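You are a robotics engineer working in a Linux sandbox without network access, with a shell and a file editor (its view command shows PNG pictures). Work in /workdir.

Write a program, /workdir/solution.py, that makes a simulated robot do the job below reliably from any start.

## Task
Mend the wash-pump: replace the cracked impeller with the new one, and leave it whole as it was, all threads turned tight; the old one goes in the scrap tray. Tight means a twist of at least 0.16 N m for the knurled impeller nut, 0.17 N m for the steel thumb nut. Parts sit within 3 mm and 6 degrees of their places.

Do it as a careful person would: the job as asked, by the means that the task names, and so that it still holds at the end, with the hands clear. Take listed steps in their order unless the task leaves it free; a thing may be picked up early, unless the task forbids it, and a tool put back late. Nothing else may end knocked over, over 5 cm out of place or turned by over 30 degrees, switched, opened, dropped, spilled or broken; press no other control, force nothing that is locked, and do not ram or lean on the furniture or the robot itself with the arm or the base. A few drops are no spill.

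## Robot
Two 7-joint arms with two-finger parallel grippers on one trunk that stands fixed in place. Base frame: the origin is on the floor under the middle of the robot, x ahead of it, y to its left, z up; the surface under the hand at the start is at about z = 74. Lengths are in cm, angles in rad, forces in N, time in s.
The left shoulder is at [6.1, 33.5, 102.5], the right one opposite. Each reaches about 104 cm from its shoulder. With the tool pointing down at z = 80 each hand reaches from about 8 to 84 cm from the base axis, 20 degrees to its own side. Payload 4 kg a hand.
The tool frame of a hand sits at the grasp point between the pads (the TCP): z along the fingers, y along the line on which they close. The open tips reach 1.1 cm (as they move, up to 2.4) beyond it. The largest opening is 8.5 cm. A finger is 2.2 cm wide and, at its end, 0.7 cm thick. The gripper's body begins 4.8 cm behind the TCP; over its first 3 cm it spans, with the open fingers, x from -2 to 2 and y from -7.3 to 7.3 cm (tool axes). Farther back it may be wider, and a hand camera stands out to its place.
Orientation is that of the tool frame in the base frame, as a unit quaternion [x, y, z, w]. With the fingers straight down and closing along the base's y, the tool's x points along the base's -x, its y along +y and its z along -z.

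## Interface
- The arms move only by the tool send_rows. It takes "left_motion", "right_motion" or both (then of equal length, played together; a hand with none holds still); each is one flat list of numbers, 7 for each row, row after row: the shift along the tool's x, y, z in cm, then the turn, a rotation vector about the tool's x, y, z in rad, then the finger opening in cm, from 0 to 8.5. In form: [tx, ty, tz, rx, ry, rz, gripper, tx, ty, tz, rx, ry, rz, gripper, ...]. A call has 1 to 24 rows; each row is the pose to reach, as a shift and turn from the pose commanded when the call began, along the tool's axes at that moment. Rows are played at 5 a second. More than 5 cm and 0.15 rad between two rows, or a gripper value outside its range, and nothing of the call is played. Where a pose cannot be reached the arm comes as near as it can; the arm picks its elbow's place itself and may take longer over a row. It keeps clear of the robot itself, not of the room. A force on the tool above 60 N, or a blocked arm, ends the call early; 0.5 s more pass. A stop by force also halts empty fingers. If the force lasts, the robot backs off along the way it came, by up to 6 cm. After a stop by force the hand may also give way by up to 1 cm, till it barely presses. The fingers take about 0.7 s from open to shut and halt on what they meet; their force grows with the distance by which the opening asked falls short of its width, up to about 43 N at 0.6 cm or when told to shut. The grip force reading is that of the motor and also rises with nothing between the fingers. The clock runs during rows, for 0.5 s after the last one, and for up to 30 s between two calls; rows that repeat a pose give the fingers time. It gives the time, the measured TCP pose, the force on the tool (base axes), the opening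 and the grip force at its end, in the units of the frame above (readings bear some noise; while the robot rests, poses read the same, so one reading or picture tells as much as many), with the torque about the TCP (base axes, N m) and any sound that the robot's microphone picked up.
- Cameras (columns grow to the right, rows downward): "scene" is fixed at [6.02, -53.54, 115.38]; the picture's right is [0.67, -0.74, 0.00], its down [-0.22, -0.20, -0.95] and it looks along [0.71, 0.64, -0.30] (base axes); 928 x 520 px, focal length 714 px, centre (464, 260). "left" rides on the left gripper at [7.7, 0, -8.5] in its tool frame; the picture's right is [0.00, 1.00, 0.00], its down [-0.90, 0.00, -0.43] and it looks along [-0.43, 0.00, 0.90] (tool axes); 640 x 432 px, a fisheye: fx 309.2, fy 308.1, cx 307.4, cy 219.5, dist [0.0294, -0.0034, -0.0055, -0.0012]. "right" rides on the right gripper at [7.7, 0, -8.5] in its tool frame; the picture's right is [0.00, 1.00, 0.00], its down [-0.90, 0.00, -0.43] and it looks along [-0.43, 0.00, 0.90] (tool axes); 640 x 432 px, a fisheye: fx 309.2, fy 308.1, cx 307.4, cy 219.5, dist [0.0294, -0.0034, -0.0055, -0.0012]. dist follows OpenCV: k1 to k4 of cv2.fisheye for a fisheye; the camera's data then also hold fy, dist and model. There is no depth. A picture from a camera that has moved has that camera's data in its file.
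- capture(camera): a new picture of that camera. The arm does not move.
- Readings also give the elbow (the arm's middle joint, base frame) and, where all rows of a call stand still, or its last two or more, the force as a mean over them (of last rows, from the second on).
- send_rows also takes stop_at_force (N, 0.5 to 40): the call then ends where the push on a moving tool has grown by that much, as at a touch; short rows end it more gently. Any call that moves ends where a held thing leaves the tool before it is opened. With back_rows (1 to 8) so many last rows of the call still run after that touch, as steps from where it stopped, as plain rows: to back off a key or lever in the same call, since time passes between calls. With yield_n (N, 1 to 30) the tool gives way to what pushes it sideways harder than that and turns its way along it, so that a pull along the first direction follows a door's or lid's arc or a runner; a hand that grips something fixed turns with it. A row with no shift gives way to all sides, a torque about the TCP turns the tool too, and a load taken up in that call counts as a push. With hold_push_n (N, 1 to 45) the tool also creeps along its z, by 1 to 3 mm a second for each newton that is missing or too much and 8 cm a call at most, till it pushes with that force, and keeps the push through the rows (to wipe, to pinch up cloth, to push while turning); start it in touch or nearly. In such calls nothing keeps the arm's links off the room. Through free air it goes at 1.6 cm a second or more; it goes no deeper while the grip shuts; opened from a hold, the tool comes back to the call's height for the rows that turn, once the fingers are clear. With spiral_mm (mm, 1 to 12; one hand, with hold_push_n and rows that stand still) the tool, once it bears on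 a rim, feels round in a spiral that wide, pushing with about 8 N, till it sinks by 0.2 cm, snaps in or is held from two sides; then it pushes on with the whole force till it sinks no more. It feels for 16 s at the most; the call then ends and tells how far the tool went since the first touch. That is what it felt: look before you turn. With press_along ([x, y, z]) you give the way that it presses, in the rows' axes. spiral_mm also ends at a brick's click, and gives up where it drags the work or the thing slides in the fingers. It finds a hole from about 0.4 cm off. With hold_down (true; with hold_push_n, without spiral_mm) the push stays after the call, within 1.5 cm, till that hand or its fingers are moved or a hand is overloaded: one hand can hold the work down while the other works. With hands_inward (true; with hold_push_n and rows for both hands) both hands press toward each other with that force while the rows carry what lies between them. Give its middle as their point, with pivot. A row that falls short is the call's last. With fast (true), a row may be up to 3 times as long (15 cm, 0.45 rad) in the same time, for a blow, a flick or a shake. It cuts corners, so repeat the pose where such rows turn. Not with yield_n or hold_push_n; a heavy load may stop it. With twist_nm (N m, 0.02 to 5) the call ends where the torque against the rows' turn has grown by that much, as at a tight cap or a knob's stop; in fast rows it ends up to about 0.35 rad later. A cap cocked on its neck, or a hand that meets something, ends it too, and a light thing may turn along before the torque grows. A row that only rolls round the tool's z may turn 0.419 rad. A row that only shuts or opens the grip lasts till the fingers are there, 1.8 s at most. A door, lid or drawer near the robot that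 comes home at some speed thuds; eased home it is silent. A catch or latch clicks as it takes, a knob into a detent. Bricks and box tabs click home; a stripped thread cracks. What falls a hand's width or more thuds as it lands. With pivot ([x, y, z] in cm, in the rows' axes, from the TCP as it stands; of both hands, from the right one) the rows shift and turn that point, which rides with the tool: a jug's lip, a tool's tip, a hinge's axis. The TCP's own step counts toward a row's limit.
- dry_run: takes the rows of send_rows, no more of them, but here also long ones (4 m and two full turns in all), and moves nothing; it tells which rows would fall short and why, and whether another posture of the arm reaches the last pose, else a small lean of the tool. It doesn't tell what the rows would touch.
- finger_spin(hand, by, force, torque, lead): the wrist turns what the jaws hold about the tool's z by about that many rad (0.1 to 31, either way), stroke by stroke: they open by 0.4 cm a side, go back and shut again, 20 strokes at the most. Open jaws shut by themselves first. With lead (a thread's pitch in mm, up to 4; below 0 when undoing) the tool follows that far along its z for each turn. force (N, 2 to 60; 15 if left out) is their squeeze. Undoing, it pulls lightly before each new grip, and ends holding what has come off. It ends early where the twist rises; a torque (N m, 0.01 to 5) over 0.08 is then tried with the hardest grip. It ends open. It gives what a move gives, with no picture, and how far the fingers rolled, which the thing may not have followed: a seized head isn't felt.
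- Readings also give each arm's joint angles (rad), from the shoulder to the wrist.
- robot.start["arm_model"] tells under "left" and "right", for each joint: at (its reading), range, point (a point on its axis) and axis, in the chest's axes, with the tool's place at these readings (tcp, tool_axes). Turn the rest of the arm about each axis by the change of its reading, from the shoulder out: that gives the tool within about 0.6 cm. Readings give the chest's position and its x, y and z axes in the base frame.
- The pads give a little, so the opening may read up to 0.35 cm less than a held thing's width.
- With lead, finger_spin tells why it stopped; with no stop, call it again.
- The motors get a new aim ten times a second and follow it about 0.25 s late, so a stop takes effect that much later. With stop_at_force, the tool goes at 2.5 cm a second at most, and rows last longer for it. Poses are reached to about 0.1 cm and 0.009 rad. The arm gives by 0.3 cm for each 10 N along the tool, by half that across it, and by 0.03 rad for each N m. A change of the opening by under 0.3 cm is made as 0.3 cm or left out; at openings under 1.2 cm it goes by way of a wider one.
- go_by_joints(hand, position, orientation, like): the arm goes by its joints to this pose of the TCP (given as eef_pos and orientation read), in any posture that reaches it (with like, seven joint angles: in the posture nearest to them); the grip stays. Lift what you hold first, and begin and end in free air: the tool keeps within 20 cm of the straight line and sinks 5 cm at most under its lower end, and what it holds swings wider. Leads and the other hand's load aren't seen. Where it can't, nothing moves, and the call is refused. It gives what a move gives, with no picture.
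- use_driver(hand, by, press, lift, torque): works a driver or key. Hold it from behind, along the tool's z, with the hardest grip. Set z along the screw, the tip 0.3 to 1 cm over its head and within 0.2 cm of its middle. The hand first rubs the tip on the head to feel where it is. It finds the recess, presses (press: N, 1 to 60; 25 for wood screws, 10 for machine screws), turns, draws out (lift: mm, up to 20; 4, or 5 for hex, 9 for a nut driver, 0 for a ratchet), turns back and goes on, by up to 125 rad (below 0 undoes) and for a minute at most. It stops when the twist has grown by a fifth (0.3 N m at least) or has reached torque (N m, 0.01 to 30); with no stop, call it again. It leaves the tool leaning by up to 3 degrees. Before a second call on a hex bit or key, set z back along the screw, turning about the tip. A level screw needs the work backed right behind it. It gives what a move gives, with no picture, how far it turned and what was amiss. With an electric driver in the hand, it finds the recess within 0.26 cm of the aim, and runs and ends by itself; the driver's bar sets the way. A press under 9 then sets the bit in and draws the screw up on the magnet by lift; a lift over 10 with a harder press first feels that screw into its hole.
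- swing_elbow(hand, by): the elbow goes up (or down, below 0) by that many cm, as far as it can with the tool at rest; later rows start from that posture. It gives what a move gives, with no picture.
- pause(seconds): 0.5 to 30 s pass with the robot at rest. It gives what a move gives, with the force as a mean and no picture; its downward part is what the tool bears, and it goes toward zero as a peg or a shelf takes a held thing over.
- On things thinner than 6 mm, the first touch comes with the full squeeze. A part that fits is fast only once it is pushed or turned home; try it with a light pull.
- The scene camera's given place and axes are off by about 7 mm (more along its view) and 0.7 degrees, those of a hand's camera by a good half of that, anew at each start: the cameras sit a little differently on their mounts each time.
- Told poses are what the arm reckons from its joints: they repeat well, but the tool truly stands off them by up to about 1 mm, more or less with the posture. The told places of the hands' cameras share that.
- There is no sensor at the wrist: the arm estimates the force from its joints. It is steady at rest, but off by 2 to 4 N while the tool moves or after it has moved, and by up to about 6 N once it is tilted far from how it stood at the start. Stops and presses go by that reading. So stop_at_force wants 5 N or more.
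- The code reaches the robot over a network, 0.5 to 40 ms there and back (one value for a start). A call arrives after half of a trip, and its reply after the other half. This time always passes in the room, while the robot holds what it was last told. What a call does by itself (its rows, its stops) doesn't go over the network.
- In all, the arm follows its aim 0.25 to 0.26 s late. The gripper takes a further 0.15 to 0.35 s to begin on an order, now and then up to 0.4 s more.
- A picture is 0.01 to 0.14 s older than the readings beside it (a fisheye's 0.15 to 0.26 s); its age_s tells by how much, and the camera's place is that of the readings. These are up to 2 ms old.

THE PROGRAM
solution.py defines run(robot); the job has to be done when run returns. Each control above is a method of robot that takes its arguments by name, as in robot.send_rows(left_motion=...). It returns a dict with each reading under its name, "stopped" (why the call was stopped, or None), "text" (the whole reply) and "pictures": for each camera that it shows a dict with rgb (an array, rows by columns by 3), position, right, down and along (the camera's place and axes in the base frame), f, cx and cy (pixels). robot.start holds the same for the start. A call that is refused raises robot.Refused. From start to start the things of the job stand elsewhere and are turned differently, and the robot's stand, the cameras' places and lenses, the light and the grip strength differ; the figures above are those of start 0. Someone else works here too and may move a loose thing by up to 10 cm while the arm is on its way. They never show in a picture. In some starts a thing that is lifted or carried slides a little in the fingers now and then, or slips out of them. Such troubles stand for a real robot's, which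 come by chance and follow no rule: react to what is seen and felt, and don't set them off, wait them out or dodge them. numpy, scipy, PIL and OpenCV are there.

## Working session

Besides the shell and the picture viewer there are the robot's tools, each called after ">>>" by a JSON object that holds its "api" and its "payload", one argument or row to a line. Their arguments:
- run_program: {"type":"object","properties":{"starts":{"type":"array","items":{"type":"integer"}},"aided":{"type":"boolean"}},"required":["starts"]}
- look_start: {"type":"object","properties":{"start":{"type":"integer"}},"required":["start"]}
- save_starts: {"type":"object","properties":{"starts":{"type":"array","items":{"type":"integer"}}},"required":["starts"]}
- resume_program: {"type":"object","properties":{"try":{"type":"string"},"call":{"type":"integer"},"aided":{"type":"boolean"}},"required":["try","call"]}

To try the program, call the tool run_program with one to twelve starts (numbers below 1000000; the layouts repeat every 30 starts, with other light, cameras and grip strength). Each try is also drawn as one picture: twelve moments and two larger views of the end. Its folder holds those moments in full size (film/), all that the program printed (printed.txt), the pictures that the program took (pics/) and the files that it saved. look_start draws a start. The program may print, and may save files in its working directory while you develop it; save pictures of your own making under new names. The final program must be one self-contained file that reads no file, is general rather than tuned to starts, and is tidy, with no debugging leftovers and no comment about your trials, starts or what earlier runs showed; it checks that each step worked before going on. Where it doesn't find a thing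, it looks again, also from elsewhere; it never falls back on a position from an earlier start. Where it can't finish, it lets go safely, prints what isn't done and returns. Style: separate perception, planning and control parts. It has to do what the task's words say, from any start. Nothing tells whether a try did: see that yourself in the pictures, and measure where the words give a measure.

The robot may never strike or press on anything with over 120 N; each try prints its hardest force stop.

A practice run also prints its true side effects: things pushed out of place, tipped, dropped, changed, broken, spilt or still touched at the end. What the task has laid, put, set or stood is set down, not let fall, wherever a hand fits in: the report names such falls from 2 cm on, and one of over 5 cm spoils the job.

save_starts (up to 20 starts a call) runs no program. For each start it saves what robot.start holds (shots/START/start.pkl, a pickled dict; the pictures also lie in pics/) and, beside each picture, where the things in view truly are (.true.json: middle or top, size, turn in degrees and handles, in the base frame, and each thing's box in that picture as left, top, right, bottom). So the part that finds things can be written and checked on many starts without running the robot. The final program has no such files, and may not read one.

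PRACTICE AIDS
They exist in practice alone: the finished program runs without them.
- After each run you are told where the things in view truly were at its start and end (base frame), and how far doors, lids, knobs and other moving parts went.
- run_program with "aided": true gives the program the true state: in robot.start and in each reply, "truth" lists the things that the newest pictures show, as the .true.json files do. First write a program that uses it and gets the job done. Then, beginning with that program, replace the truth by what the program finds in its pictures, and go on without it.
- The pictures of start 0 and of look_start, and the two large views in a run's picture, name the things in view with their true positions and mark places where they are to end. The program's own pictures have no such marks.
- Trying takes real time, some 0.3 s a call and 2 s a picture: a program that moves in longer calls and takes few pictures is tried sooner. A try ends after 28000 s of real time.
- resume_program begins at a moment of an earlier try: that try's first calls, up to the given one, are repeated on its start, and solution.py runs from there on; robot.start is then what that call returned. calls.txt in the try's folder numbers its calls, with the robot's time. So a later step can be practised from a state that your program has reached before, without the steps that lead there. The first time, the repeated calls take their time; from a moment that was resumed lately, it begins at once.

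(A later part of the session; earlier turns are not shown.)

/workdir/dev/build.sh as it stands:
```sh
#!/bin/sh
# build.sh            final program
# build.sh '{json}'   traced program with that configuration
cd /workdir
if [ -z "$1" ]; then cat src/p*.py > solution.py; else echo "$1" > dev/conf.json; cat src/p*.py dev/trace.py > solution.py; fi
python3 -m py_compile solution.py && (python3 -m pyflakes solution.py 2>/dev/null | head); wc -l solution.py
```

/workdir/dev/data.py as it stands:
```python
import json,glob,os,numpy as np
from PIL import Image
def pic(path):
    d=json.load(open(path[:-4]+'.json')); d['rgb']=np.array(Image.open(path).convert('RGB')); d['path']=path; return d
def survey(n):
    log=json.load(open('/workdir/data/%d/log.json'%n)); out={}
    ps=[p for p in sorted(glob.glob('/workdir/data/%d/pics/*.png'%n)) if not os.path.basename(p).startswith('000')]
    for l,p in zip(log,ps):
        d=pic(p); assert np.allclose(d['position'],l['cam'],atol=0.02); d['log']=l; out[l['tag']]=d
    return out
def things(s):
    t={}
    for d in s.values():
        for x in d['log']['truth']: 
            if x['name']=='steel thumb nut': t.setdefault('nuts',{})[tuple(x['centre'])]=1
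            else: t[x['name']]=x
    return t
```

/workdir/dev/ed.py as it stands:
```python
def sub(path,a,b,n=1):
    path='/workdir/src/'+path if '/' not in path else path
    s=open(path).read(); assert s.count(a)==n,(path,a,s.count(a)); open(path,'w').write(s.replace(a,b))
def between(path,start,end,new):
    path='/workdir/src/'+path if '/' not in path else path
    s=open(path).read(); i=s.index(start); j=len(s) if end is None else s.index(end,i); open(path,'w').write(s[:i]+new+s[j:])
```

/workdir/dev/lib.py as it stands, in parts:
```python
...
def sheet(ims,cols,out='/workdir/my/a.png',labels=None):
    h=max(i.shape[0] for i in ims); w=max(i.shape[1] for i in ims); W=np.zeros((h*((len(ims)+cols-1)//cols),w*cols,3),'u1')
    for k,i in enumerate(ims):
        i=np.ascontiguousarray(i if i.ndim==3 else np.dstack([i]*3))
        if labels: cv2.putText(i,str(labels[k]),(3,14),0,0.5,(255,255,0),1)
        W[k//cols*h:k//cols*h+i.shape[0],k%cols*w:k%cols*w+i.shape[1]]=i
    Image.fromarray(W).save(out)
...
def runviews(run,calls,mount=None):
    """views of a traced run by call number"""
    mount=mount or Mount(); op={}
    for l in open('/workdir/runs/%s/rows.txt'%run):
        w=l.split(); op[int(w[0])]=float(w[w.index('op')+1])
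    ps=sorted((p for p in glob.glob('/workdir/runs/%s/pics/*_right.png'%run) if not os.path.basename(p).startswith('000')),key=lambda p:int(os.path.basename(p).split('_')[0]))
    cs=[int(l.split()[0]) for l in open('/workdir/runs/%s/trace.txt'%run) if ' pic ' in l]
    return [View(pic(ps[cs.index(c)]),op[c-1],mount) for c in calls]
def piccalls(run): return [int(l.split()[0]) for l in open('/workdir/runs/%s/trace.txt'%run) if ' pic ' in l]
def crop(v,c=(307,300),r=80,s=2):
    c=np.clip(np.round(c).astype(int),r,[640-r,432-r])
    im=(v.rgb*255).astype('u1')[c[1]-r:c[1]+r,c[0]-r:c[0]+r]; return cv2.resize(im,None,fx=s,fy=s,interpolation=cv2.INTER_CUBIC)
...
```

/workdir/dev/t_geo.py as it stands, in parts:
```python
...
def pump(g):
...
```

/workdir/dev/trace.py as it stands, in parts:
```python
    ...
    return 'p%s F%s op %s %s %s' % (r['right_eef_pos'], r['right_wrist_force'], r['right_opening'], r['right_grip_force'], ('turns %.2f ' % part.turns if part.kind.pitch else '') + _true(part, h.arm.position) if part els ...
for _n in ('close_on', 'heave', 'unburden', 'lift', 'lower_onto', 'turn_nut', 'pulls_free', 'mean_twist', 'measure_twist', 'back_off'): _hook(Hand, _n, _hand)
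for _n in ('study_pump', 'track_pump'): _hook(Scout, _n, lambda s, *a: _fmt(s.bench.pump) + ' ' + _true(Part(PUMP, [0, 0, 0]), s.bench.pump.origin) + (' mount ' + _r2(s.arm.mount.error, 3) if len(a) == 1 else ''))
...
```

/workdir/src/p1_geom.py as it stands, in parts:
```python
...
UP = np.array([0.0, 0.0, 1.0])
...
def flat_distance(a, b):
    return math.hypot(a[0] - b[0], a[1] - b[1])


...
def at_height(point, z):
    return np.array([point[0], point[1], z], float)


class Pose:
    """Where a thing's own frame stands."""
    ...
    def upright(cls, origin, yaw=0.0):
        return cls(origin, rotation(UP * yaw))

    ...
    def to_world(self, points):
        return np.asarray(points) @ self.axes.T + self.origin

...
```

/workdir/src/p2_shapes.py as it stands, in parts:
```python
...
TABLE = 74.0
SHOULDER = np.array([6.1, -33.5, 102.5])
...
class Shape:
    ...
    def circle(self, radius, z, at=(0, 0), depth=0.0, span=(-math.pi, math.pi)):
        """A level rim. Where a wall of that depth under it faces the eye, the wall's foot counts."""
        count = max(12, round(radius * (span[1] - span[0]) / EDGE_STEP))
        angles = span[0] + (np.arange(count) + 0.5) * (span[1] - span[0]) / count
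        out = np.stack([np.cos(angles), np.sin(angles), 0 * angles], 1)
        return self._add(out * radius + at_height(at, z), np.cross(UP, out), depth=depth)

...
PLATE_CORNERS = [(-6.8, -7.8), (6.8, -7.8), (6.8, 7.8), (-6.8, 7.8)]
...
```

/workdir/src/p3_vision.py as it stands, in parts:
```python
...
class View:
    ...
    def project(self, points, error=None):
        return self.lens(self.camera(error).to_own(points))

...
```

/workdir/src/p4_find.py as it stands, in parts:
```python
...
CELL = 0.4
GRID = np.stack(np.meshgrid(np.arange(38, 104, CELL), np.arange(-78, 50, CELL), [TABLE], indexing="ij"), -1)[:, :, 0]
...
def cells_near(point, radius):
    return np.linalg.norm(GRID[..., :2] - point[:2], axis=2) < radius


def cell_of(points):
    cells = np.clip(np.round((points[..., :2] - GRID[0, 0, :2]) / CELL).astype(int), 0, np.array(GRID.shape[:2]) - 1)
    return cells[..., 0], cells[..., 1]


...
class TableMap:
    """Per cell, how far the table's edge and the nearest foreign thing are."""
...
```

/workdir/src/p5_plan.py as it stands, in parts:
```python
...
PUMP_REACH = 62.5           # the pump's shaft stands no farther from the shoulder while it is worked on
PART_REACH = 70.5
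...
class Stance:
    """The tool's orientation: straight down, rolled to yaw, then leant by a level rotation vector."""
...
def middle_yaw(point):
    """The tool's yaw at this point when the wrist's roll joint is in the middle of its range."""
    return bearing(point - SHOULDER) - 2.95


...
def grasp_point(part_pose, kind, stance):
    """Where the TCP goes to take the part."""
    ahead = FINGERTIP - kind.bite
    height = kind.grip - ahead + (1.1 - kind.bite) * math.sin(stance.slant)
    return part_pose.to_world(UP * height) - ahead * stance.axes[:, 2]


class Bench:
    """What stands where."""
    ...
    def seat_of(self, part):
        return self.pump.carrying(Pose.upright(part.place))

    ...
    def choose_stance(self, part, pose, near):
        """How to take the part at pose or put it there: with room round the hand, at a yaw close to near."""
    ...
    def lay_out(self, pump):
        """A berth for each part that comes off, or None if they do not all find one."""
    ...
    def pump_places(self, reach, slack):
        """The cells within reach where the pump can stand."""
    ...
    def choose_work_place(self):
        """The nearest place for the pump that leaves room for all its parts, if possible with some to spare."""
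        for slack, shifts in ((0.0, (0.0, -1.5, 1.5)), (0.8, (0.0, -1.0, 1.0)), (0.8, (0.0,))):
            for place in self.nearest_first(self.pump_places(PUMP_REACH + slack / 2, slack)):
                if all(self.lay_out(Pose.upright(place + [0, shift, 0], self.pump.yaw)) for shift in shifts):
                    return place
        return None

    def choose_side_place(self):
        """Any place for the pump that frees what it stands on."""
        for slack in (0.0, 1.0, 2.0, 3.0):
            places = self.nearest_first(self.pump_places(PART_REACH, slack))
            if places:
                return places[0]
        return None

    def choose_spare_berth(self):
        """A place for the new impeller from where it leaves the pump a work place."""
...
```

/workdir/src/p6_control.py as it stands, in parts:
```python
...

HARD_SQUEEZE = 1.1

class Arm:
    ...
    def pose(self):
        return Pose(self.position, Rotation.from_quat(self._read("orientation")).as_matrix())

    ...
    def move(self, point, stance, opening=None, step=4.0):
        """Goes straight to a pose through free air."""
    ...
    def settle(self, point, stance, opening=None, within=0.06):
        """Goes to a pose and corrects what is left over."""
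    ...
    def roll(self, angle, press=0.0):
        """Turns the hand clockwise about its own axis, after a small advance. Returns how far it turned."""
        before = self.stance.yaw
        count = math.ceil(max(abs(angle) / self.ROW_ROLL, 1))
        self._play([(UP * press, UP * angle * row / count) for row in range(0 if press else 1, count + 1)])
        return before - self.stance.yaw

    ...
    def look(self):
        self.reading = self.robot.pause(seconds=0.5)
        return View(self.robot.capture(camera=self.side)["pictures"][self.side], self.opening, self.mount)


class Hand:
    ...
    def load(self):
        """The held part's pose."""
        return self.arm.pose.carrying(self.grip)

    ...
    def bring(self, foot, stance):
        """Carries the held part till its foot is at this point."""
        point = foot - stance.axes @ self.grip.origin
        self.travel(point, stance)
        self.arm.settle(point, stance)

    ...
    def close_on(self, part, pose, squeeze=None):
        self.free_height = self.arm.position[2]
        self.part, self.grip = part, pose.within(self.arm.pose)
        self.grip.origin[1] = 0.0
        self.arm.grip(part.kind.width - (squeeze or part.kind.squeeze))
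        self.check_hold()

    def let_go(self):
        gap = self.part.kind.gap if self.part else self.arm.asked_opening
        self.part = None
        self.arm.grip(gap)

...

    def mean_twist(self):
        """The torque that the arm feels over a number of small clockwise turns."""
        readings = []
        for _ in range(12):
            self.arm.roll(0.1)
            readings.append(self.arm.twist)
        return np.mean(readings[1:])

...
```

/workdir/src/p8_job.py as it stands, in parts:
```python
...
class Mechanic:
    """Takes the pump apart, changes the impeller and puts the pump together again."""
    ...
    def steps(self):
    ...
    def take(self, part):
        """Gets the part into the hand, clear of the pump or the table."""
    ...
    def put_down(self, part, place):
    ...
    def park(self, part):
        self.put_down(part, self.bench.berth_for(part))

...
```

```bash
cd /workdir; grep -v " pic \|  fit " runs/017_start6/trace.txt | cut -c1-200 | sed -n 3,24p; echo; grep -v " pic \|  fit \|calibrate\|swing_el" runs/017_start8/trace.txt | cut -c1-200 | sed -n 3,28p
```

```text
  21   43.3   calibrate P[73.56 -31.83 74.40] 146.7/3.2 0.728
  21   43.3 study_pump  -> None P[73.56 -31.83 74.40] 146.7/3.2 true [73.3, -31.7, 80.3] -123/3 mount [0.218 0.232 -0.285 0.000 0.004 0.002]
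  21   43.3 seek_tray  -> None P[76.01 -8.07 74.00] 111.3/0.0
  21   43.3 == STEP 1 make room for the work (50 s)
  21   43.3 find_on_table new impeller  P[73.56 -31.83 74.40] 146.7/3.2 34.000 -> True P[77.72 -39.57 74.00] 146.7/0.0 true [77.7, -39.6, 74.9] -125/1
  21   43.3 pump_stance [67.60 -25.20 74.00] -> S(-3.12 0.83) 
  24   51.5 track_pump  -> True P[73.44 -31.85 74.40] 146.7/3.2 true [73.3, -31.7, 80.3] -123/3
  25   54.4 swing_elbow -12.000 -> None [35.6, -12.21, 124.01] [0.642, 1.019, 1.41, 1.382, -1.271, 1.237, 0.759]
  29   60.7 close_on pump P[72.73 -31.43 74.38] 146.7/0.0 -> None p[72.05, -31.53, 89.23] F[-1.9, -1.0, -3.4] op 3.56 43.3 true [73.3, -31.7, 80.3] -123/3
  31   65.0 heave 76.800 -> None p[71.95, -31.46, 92.66] F[-3.1, -0.3, -27.3] op 3.51 44.1 true [73.2, -31.4, 83.7] -123/3
  38   74.2 unburden  -> None p[67.58, -25.02, 88.95] F[2.3, 2.7, -6.0] op 3.48 43.4 true [68.5, -24.9, 80.0] -121/0
  40   78.0 back_off  -> None p[66.97, -25.12, 91.92] F[-4.7, 1.5, -3.0] op 5.36 0.1 true [68.5, -24.9, 80.0] -121/0
  42   82.5 swing_elbow 36.000 -> None [28.41, -25.9, 137.4] [0.332, 0.588, 0.29, 1.576, -0.22, 0.602, 0.063]
  55  100.0   calibrate P[68.51 -24.87 74.00] 149.5/0.0 0.712
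  55  100.0 study_pump  -> None P[68.51 -24.87 74.00] 149.5/0.0 true [68.5, -24.9, 80.0] -121/0 mount [0.177 0.202 -0.222 0.000 0.007 -0.005]
  55  100.0 carry_pump pump [67.60 -25.20 74.00] -> None 
  55  100.0 find_on_table new impeller  P[68.51 -24.87 74.00] 149.5/0.0 34.000 -> True P[77.73 -39.39 74.00] 149.5/0.0 true [77.5, -39.5, 74.9] -124/0
  56  106.5 == END (194 s)

  21   46.0 study_pump  -> None P[67.03 -29.91 74.93] -177.6/6.8 true [67.1, -29.1, 80.8] -88/7 mount [0.296 -0.244 -0.675 0.001 0.008 -0.003]
  21   46.0 seek_tray  -> None P[70.18 -3.20 74.00] 141.4/0.0
  21   46.0 == STEP 1 make room for the work (53 s)
  21   46.0 find_on_table new impeller  P[67.03 -29.91 74.93] -177.6/6.8 34.000 -> False None true [63.4, -35.8, 76.1] -55/93
  21   46.0 pump_stance [65.20 -20.40 74.00] -> S(-3.08 0.54) 
  24   54.1 track_pump  -> True P[66.93 -29.96 74.93] -177.7/6.8 true [67.1, -29.1, 80.8] -88/7
  29   64.5 close_on pump P[66.87 -28.20 74.83] -177.7/0.0 -> None p[66.39, -28.28, 90.0] F[2.5, -1.2, 2.0] op 3.72 38.8 true [67.1, -29.1, 80.8] -88/6
  31   68.4 heave 76.800 -> None p[66.34, -28.27, 92.63] F[0.5, -0.3, -23.8] op 3.6 38.8 true [67.0, -28.2, 83.1] -85/1
  33   73.0 unburden  -> None p[64.77, -20.44, 90.35] F[2.2, 0.6, -5.1] op 3.6 39.0 true [64.8, -20.7, 80.8] -84/6
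  35   77.0 back_off  -> None p[64.73, -20.58, 94.0] F[1.9, -0.5, 0.7] op 5.39 0.0 true [64.5, -20.9, 80.8] -86/7
  86  174.8 study_pump  -> None P[60.25 -15.41 74.96] 140.3/6.6 true [60.9, -15.7, 80.8] -129/7 mount [0.381 -0.194 -0.694 0.003 0.004 0.007]
  86  174.8 carry_pump pump [65.20 -20.40 74.00] -> None 
  86  174.8 find_on_table new impeller  P[60.25 -15.41 74.96] 140.3/6.6 34.000 -> False None true [53.7, -17.6, 76.0] -100/96
  86  174.8 pump_stance [66.80 -22.80 74.00] -> S(-2.97 0.57) 
  89  182.2 track_pump  -> True P[60.11 -15.42 74.96] 140.4/6.6 true [60.9, -15.7, 80.8] -129/7
  93  190.3 close_on pump P[61.63 -16.19 74.86] 140.4/0.0 -> None p[61.01, -16.18, 89.92] F[0.6, -0.3, 1.2] op 3.69 38.8 true [60.9, -15.6, 80.8] -129/7
  95  194.7 heave 77.800 -> None p[61.08, -16.2, 93.54] F[1.6, -0.1, -25.0] op 3.56 39.1 true [61.8, -16.0, 84.1] -132/0
  98  201.7 unburden  -> None p[66.35, -22.78, 90.21] F[1.7, -0.3, -1.9] op 3.56 38.3 true [66.4, -22.7, 80.8] -121/5
 100  206.0 back_off  -> None p[66.34, -22.83, 93.59] F[2.4, -1.1, 1.9] op 5.42 0.0 true [65.7, -22.2, 80.8] -122/7
 114  226.9 study_pump  -> None P[65.22 -22.90 74.92] 148.1/6.8 true [65.7, -22.2, 80.8] -122/7 mount [0.334 -0.228 -0.678 0.002 0.006 0.001]
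 114  226.9 carry_pump pump [66.80 -22.80 74.00] -> None 
 114  226.9 find_on_table new impeller  P[65.22 -22.90 74.92] 148.1/6.8 34.000 -> False None true [59.0, -25.8, 76.1] -95/93
 114  226.9 pump_stance [66.80 -42.00 74.00] -> S(-3.28 0.55) 
 117  236.7 track_pump  -> True P[65.14 -22.90 74.92] 148.0/6.8 true [65.7, -22.2, 80.8] -122/7
 121  244.9 close_on pump P[66.07 -21.42 74.82] 148.0/0.0 -> None p[65.55, -21.41, 89.89] F[1.7, -1.1, 1.0] op 3.47 39.0 true [65.7, -22.3, 80.8] -122/7
 122  247.7 heave 76.800 -> None p[65.5, -21.29, 91.86] F[-0.7, -0.1, -24.7] op 3.32 38.6 true [65.7, -21.4, 82.5] -121/3
```

```bash
cd /workdir; grep -B8 "recover thrust" runs/017_start16/trace.txt | cut -c1-190 | grep -v " pic "; cat > /tmp/v.py <<'EOF'
exec(open('/workdir/dev/lib.py').read())
r='017_start8'; cs=piccalls(r); print(cs[:14])
vs=runviews(r,cs[:9]); ims=[]
for v in vs:
    c=v.project(np.array([[65.,-32.5,77]]))[0]; ims.append(crop(v,c,70,3))
sheet(ims,3,labels=cs[:9])
EOF
python3 /tmp/v.py
```

```text
 455  848.3   fit sees_on_pump score 0.65 moved [0.01 0.05 0.16] 0.0
 455  848.3 sees_on_pump new impeller  -> True None true [67.9, -23.7, 82.8] -79/0
 455  848.3 == STEP 11 fit the thrust collar (1481 s)
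 459  853.3   fit sees_standing score 0.90 moved [-0.01 -0.05 0.00] 0.0
 459  853.3 sees_standing thrust collar -> True P[71.19 -49.59 74.00] -115.8/0.0 true [71.2, -49.6, 74.4] -26/0
 459  853.3 hover_over thrust collar -> S(-1.76 0.00) 
 466  861.0 back_off  -> None p[70.93, -49.5, 79.43] F[0.1, 0.2, -0.8] op 3.28 0.0 
 466  861.0 recover thrust collar -> None 
[6, 9, 12, 15, 18, 21, 24, 40, 43, 46, 49, 52, 55, 58]
```

View /workdir/my/a.png

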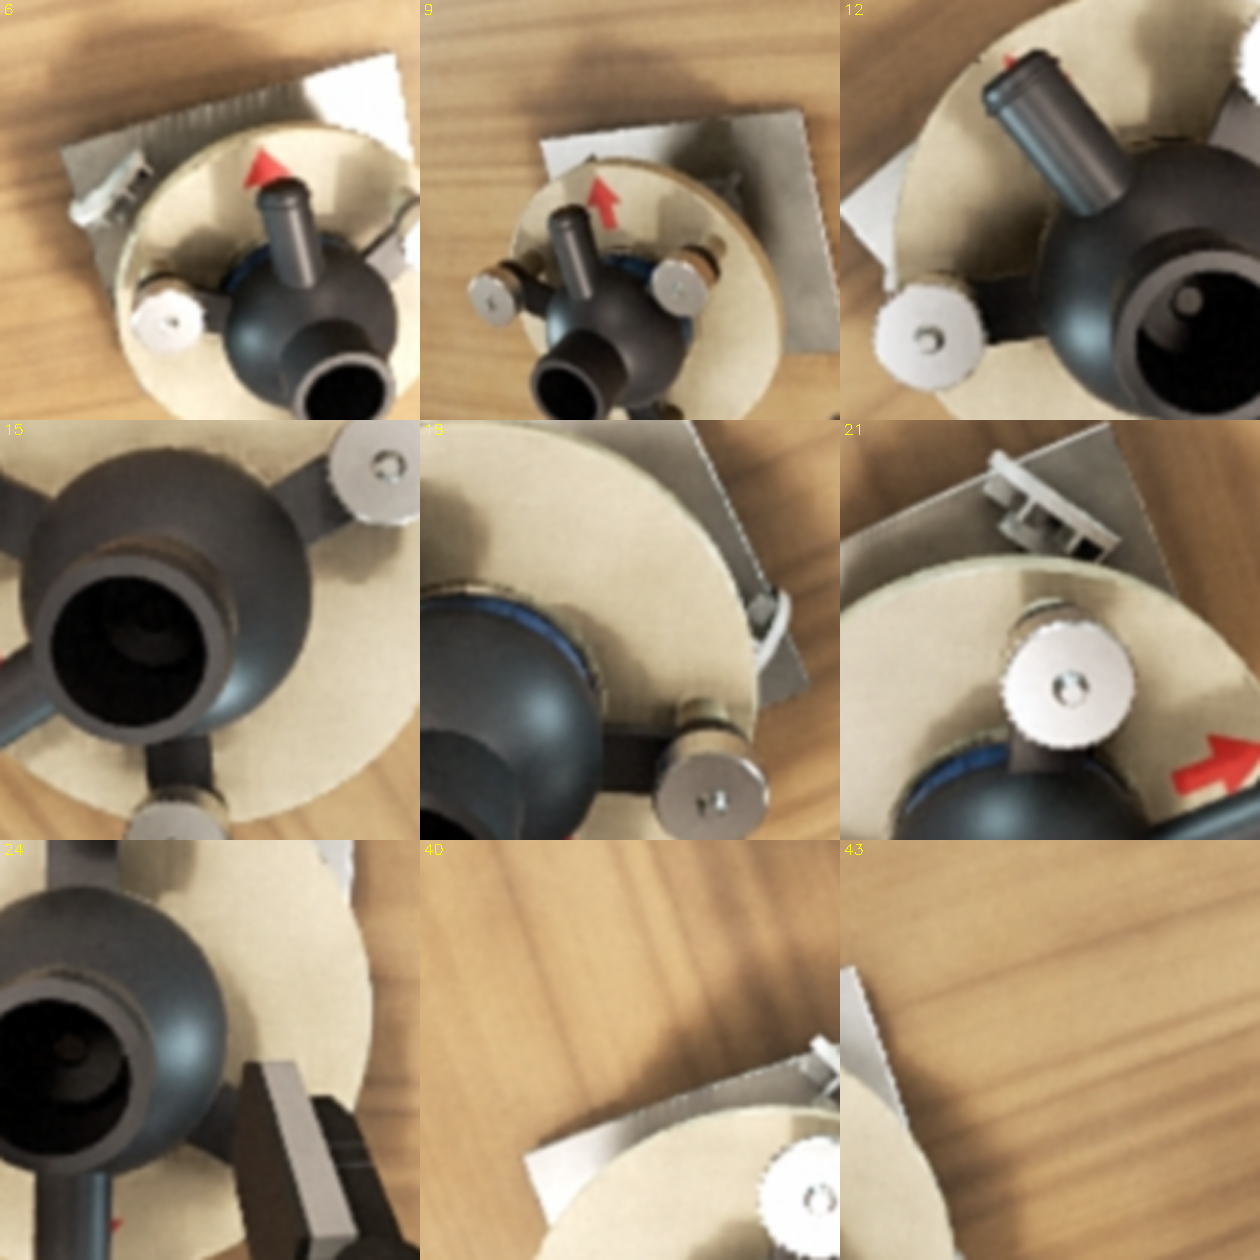

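>>> {"api": "look_start", "payload": {
  "start": 38
}}

```text
t: 0.0
left_eef_pos: [54.19, -4.58, 106.52]
left_orientation: [0.0, 1.0, 0.0, 0.0]
left_wrist_force: [-0.1, 0.0, -0.2]
left_moment: [-0.03, -0.01, 0.01]
left_opening: 8.51
left_grip_force: 0.0
left_joint angles: [0.586, 0.813, -0.265, 0.583, 0.195, 1.758, 2.407]
left_elbow: [31.71, 16.62, 131.5]
right_eef_pos: [44.51, -50.95, 107.8]
right_orientation: [0.0, 1.0, 0.0, 0.001]
right_wrist_force: [0.0, 0.1, 0.0]
right_moment: [0.02, 0.02, 0.01]
right_opening: 8.51
right_grip_force: 0.1
right_joint angles: [0.086, 0.309, 0.735, 1.454, -0.206, 1.456, -2.492]
right_elbow: [19.2, -32.6, 142.38]
chest position: [0.02, 0.01, 102.48]
chest axes: [[1.0, 0.0, 0.0], [0.0, 1.0, 0.0], [0.0, 0.0, 1.0]]
pictures: runs/019_start38/pics/000_scene.png, runs/019_start38/pics/000_right.png, runs/019_start38/pics/000_left.png
```

>>> {"api": "save_starts", "payload": {
  "starts": [38,68,98]
}}

```text
shots/38: start.pkl, pics/000_scene.true.json, pics/000_right.true.json, pics/000_left.true.json
shots/68: start.pkl, pics/000_scene.true.json, pics/000_right.true.json, pics/000_left.true.json
shots/98: start.pkl, pics/000_scene.true.json, pics/000_right.true.json, pics/000_left.true.json
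```

```bash
cd /workdir; python3 - <<'EOF'
import json,glob
for n in (8,38,68,98):
    seen={}
    for f in glob.glob('shots/%d/**/*.true.json'%n,recursive=True):
        d=json.load(open(f)); d=d if isinstance(d,list) else d.get('things',d)
        for t in d:
            if t.get('name') in ('new impeller','wash pump motor'): seen[t['name']]=(t.get('centre'),t.get('yaw'),t.get('tilt'))
    print(n,seen)
EOF
awk '$1>=459 && $1<=466' runs/017_start16/rows.txt | sed 's/ M \[[^]]*\]//' | cut -c1-200
```

```text
8 {'wash pump motor': ([67.1, -29.1, 80.8], -88.0, 7), 'new impeller': ([63.4, -35.8, 76.1], -55.0, 93)}
38 {'wash pump motor': ([67.1, -29.1, 80.8], -88.0, 7), 'new impeller': ([63.4, -35.8, 76.1], -55.0, 93)}
68 {'wash pump motor': ([67.1, -29.1, 80.8], -88.0, 7), 'new impeller': ([63.4, -35.8, 76.1], -55.0, 93)}
98 {'wash pump motor': ([67.1, -29.1, 80.8], -88.0, 7), 'new impeller': ([63.4, -35.8, 76.1], -55.0, 93)}
460 856.3 send_rows 12 [-0.04 0.03 4.55 0.00 0.00 0.00 3.30] 10.0 p [71.3, -49.62, 76.93] F [-1.0, 1.7, 5.7] op 3.28 1.3 q [-0.46,1.23,-0.67,0.80,0.65,1.27,1.36]  
461 857.1 send_rows 1 [0.01 -0.12 0.43 -0.00 -0.00 0.00 3.30]  p [71.3, -49.63, 76.93] F [-0.5, 1.5, 10.5] op 3.31 1.3 q [-0.46,1.23,-0.67,0.80,0.65,1.26,1.36]  
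462 857.8 send_rows 1 [0.02 -0.12 0.43 0.00 -0.00 0.00 3.30]  p [71.16, -49.59, 76.86] F [-2.2, 1.0, 14.6] op 3.35 2.0 q [-0.46,1.23,-0.67,0.81,0.65,1.26,1.35]  
463 858.5 send_rows 1 [0.01 0.03 0.36 -0.00 0.00 -0.00 3.30]  p [71.31, -49.64, 76.89] F [-2.9, 1.4, 20.0] op 3.35 2.6 q [-0.45,1.23,-0.67,0.79,0.65,1.27,1.36]  
464 859.3 send_rows 1 [0.03 -0.13 0.39 -0.00 -0.00 -0.00 3.30]  p [71.24, -49.61, 76.89] F [-4.6, 1.7, 25.3] op 3.39 4.4 q [-0.46,1.23,-0.66,0.81,0.65,1.26,1.35]  
465 860.0 send_rows 1 [0.00 0.00 0.00 0.00 0.00 0.00 3.30]  p [71.21, -49.6, 76.88] F [-5.2, 2.0, 25.4] op 3.39 4.3 q [-0.46,1.23,-0.66,0.80,0.65,1.26,1.35]  
466 861.0 send_rows 2 [0.00 0.01 -4.60 0.00 -0.00 -0.00 3.30]  p [70.93, -49.5, 79.43] F [0.1, 0.2, -0.8] op 3.28 0.0 q [-0.46,1.19,-0.66,0.81,0.64,1.29,1.35]  
```

```bash
cd /workdir; cat > /tmp/e.py <<'EOF'
exec(open('/workdir/dev/ed.py').read())
between('p6_control.py','    def mean_twist(self):',None,'''    def feel_twist(self):
        """Turns clockwise in small steps. Returns the torque after each, and whether it pried the jaws wider."""
        twists, openings = [], [self.arm.opening]
        for _ in range(13):
            self.arm.roll(0.1)
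            twists.append(self.arm.twist)
            openings.append(self.arm.opening)
        return np.array(twists), np.diff(openings) > 0.01

    def measure_twist(self, nut):
        """Turns a seated nut till the pads slip on it. Returns the twist it bears while they climb its knurls."""
        seat = self.bench.seat_of(nut)
        stance = Stance(middle_yaw(seat.origin) + 0.6)
        readings = []
        for gripping in (False, True):
            self.arm.roll(self.arm.stance.yaw - stance.yaw)
            self.arm.settle(grasp_point(seat, nut.kind, stance), stance)
            if gripping:
                self.close_on(nut, seat, HARD_SQUEEZE)
            readings.append(self.feel_twist())
        self.let_go()
        (idle, _), (twists, climbing) = readings
        return np.mean(twists[climbing] if climbing.sum() > 2 else twists) - idle[1:].mean()
''')
sub('p6_control.py','HARD_SQUEEZE = 1.1','HARD_SQUEEZE = 1.2')
sub('/workdir/dev/trace.py',"'mean_twist', ","")
EOF
python3 /tmp/e.py; cat > dev/q_drop.py <<'EOF'
def _truth_of(name, near):
    c=[t for t in _S['truth'] if t.get('name')==name and 'centre' in t]
    return min(c,key=lambda t: flat_distance(t['centre'],near)) if c else None
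def _probe(m, nut):
    hand,arm,b=m.hand,m.arm,m.bench
    m.take(nut); m.park(nut)
    spot=b.berths[b.cover]+[4,0,0]
    for part,name,hs in ((b.new_impeller,'new impeller',(6,12)),(nut,'steel thumb nut',(4,8,12,12,12,16,16,16))):
      home=part.pose.origin.copy()
      for h in hs:
        m.take(part); st=b.choose_stance(part,Pose.upright(spot),arm.stance.yaw)
        hand.bring(spot+UP*h,st); hand.let_go(); arm.move(at_height(arm.position,95),arm.stance); arm.look()
        t=_truth_of(name,spot); print('drop',name,h,np.round(np.array(t['centre'])-spot,1),t.get('tilt'))
        if t.get('tilt',0) not in (0,1,179,180): return
        part.pose=Pose.upright(at_height(t['centre'],TABLE))
      m.take(part); m.put_down(part,home)
Mechanic.take_off=_probe
EOF
dev/build.sh '{"last":2,"state":"/workdir/runs/017_start3/state_02.pkl","probe":"/workdir/dev/q_drop.py"}'
```

```text
1861 solution.py
```

>>> {"api": "resume_program", "payload": {
  "try": "017_start3",
  "call": 51,
  "aided": true
}}

```text
start 3: the program crashed; ended at 440 s after 260 calls; force stops 0; side effects: none; picture: runs/021_start3/film.png
truly, at the start (base frame, cm): wash pump motor middle [65.4, -23.6, 80.8], turned -32.0 degrees; diffuser ring middle [65.1, -23.4, 83.4], turned -32.0 degrees; pump cover middle [64.9, -23.0, 87.0], turned -32.0 degrees; steel thumb nut middle [67.9, -18.3, 85.7], turned -32.0 degrees; steel thumb nut middle [59.1, -23.1, 85.1], turned -32.0 degrees; steel thumb nut middle [67.6, -28.4, 86.3], turned -32.0 degrees; scrap top [70.2, 6.9, 74.4], turned 53.0 degrees; scrap tray middle [70.2, 6.9, 75.4], turned 53.0 degrees
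truly, at the end (base frame, cm): 
truly, parts that move: white mailer left lid wing turns from 90 (shut) to 0 (open) degrees: 0 at the start, 0 to 0 on the way, 0 at the end; white mailer tuck flap turns from 90 (shut) to 0 (open) degrees: -0 at the start, -0 to -0 on the way, -0 at the end
drop new impeller 6 [ 0.3 -0.2  0.9] 0
drop new impeller 12 [-0.1 -0.4  0.9] 0
drop steel thumb nut 4 [-0.4 -0.6  0.7] 0
drop steel thumb nut 8 [ 0.1 -0.1  0.7] 0
drop steel thumb nut 12 [ 0.  -0.1  0.7] 0
drop steel thumb nut 12 [ 0.  -0.   0.7] 0
drop steel thumb nut 12 [-0.1 -0.2  0.7] 0
drop steel thumb nut 16 [ 0.1 -0.1  0.7] 0
Traceback (most recent call last):
  File "solution.py", line 1859, in run
    try: _run(_Robot(robot))
         ~~~~^^^^^^^^^^^^^^^
  File "solution.py", line 1743, in run
    mechanic.persist(*steps[0][1:])
    ~~~~~~~~~~~~~~~~^^^^^^^^^^^^^^^
  File "solution.py", line 1854, in _dev_persist
    return _persist(m, action, part)
  File "solution.py", line 1495, in persist
    return action(part) if part else action()
           ~~~~~~^^^^^^
  File "<string>", line 13, in _probe
TypeError: 'NoneType' object is not subscriptable
```

```bash
cd /workdir; tail -5 runs/021_start3/rows.txt | sed 's/ M \[[^]]*\]//; s/ q \[[^]]*\]//' | cut -c1-170; grep -c thud runs/021_start3/rows.txt; grep thud runs/021_start3/rows.txt | sed 's/.*heard/heard/' | tr '\n' ';'; cat > /tmp/v.py <<'EOF'
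exec(open('/workdir/dev/lib.py').read())
r='021_start3'; cs=piccalls(r)
ps=sorted(glob.glob('/workdir/runs/%s/pics/*_right.png'%r),key=lambda p:int(os.path.basename(p).split('_')[0]))
ims=[np.array(Image.open(p).convert('RGB')) for p in (ps[-3],ps[-1])]
f=sorted(glob.glob('/workdir/runs/017_start16/film/*'))
print(f)
r='017_start16'; v=runviews(r,[459])[0]; ims.append((v.rgb*255).astype('u1'))
r='017_start0'; v=runviews(r,[485])[0]; ims.append(cv2.resize(crop(v,(307,250),100,2),(432,432)))
sheet(ims,2)
EOF
python3 /tmp/v.py
```

```text
306 436.8 send_rows 1 [-0.08 0.01 -0.02 0.00 -0.00 0.00 1.87]  p [60.8, -31.56, 92.78] F [0.0, -1.4, -0.9] op 2.48 21.1  
307 437.5 send_rows 1 [0.02 0.03 -0.05 -0.00 0.01 0.00 1.87]  p [60.87, -31.62, 92.91] F [-0.1, -0.3, -1.2] op 2.48 21.2  
308 438.7 send_rows 1 [0.00 0.00 0.00 0.00 0.00 0.00 3.25]  p [60.87, -31.63, 92.93] F [0.0, -0.2, -0.8] op 3.33 0.1  heard: thud
309 439.4 send_rows 1 [0.01 -0.00 -2.07 0.00 0.00 0.00 3.25]  p [60.84, -31.64, 94.95] F [-2.1, -0.2, -1.7] op 3.33 0.0  
310 440.4 pause 0 []  p [60.85, -31.62, 94.95] F [-2.1, -0.2, -1.4] op 3.33 0.1  
6
heard: thud;heard: thud;heard: thud;heard: thud;heard: thud;heard: thud;['/workdir/runs/017_start16/film/00_0s.png', '/workdir/runs/017_start16/film/01_71s.png', '/workdir/runs/017_start16/film/02_120s.png', '/workdir/runs/017_start16/film/03_200s.png', '/workdir/runs/017_start16/film/04_330s.png', '/workdir/runs/017_start16/film/05_507s.png', '/workdir/runs/017_start16/film/06_696s.png', '/workdir/runs/017_start16/film/07_903s.png', '/workdir/runs/017_start16/film/08_1114s.png', '/workdir/runs/017_start16/film/09_1371s.png', '/workdir/runs/017_start16/film/10_1687s.png', '/workdir/runs/017_start16/film/11_1981s.png']
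```

View /workdir/my/a.png

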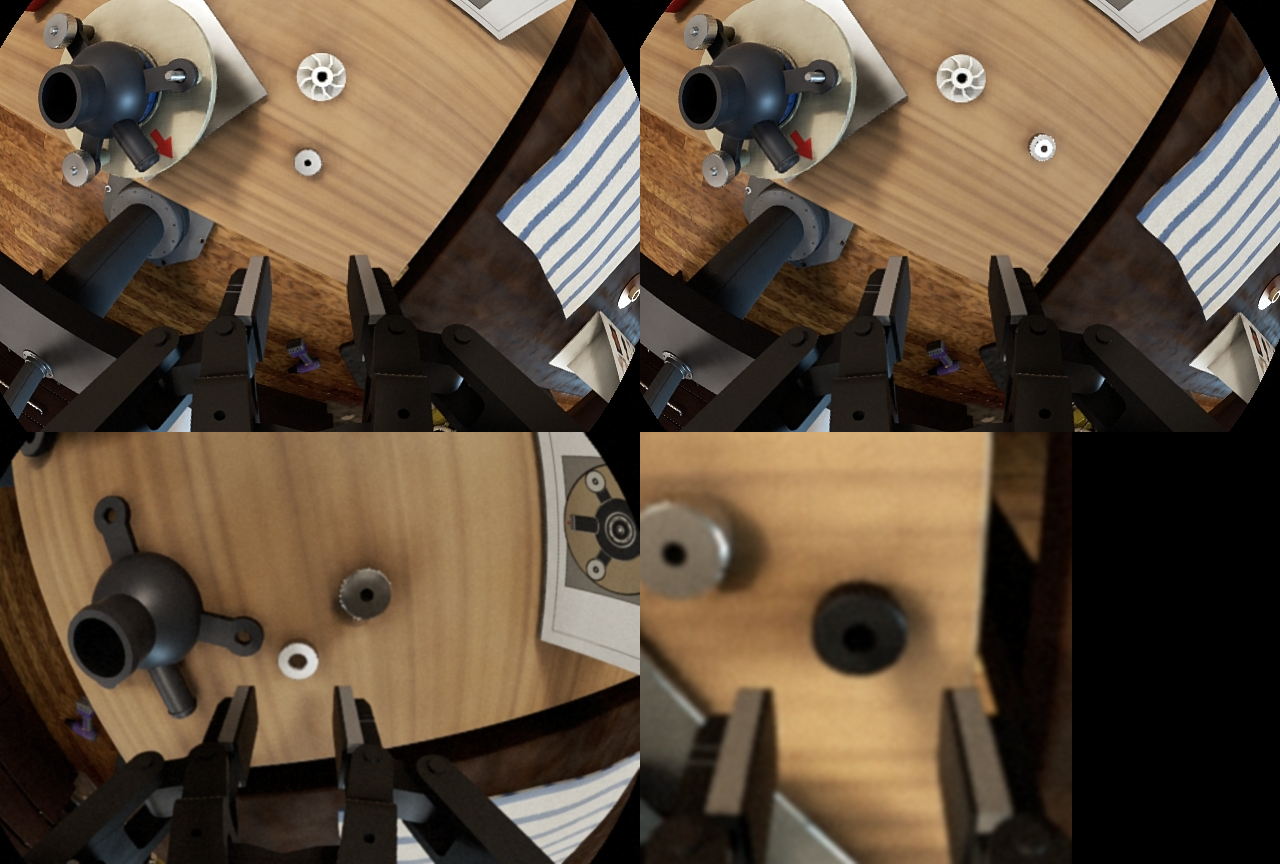

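```bash
cd /workdir; grep "sees_standing cover\|put_down cover\|put_down thrust" runs/017_start16/trace.txt | cut -c1-140; cat > dev/st.py <<'EOF'
import pickle
def load_bench(path):
    d=pickle.load(open(path,'rb')); b=Bench(); U=lambda p: None if p is None else Pose(*p)
    b.pump=U(d['pump']); b.tray=U(d['tray']); b.table=TableMap.__new__(TableMap); vars(b.table).update(d['table'])
    for p,(fitted,turns,pose,berth) in zip(b.parts,d['parts']):
        p.fitted,p.turns,p.pose=fitted,turns,U(pose)
        if berth is not None: b.berths[p]=berth
    return b
def draw(b,extra=(),paths=(),s=3):
    im=np.zeros(GRID.shape[:2]+(3,),'u1'); im[b.table.to_edge>0]=(150,110,60); im[b.table.to_clutter==0]=(220,220,220); im[~cells_near(SHOULDER,PART_REACH)]//=2
    im=cv2.resize(im,None,fx=s,fy=s,interpolation=cv2.INTER_NEAREST)
    P=lambda p:(int((p[1]-GRID[0,0,1])/CELL*s),int((p[0]-GRID[0,0,0])/CELL*s))
    cv2.polylines(im,[np.array([P(b.pump.to_world([*c,0])) for c in PLATE_CORNERS])],True,(255,255,0)); cv2.circle(im,P(b.pump.origin),int(7.2/CELL*s),(255,255,0))
    for n in b.thumb_nuts: cv2.circle(im,P(b.seat_of(n).origin),3,(255,255,0),-1)
    cv2.polylines(im,[np.array([P(b.tray.to_world([x,y,0])) for x,y in ((6,5),(6,-5),(-6,-5),(-6,5))])],True,(255,0,0))
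    for p in b.parts:
        if p.pose is not None: cv2.circle(im,P(p.pose.origin),int(p.kind.radius/CELL*s),(255,255,255))
        elif p in b.berths: cv2.circle(im,P(b.berths[p]),int(p.kind.radius/CELL*s),(0,255,255))
    for e in extra: cv2.circle(im,P(e),4,(0,255,0),-1)
    for w in paths:
        for q in w: cv2.circle(im,P(q),2,(int(np.clip((q[2]-76)*20,0,255)),255-int(np.clip((q[2]-76)*20,0,255)),255),-1)
    return np.ascontiguousarray(im[::-1,::-1][int(12/CELL*s):-int(10/CELL*s),int(20/CELL*s):-int(14/CELL*s)])
EOF
cat > /tmp/v.py <<'EOF'
exec(open('/workdir/dev/lib.py').read()); exec(open('/workdir/dev/st.py').read())
b=load_bench('/workdir/runs/017_start6/state_01.pkl'); b.new_impeller.pose=Pose.upright([77.72,-39.57,74])
print(b.choose_work_place(),b.choose_side_place()); i1=draw(b)
b.pump=Pose.upright([68.51,-24.87,74],math.radians(149.5))
print(b.pump_places(PUMP_REACH+1.2,1.5)[cell_of(b.pump.origin)],b.lay_out(b.pump),b.choose_work_place(),b.choose_spare_berth())
sp=b.new_impeller.pose; b.new_impeller.pose=None; w=b.choose_work_place(); print(w)
if w is not None: b.berths=b.lay_out(Pose.upright(w,b.pump.yaw))
b.new_impeller.pose=sp
sheet([i1,draw(b,[w] if w is not None else [])],2)
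EOF
python3 /tmp/v.py
```

```text
 294  584.0 sees_standing cover -> True P[66.51 -40.04 74.00] -85.6/0.0 true [66.5, -39.8, 76.6] 4/0
 294  584.0 put_down cover [66.40 -40.00 74.00] -> None 
 401  782.5 put_down thrust collar [71.20 -49.60 74.00] -> None 
 644 1131.0 sees_standing cover -> False P[62.81 -44.97 74.00] -87.7/0.0 true [62.8, -44.7, 76.6] 2/0
 648 1136.1 sees_standing cover -> True P[62.84 -44.95 74.00] -87.7/0.0 true [62.8, -44.7, 76.6] 2/0
None [ 67.6 -25.2  74. ]
True None None None
[ 68.4 -25.2  74. ]
```

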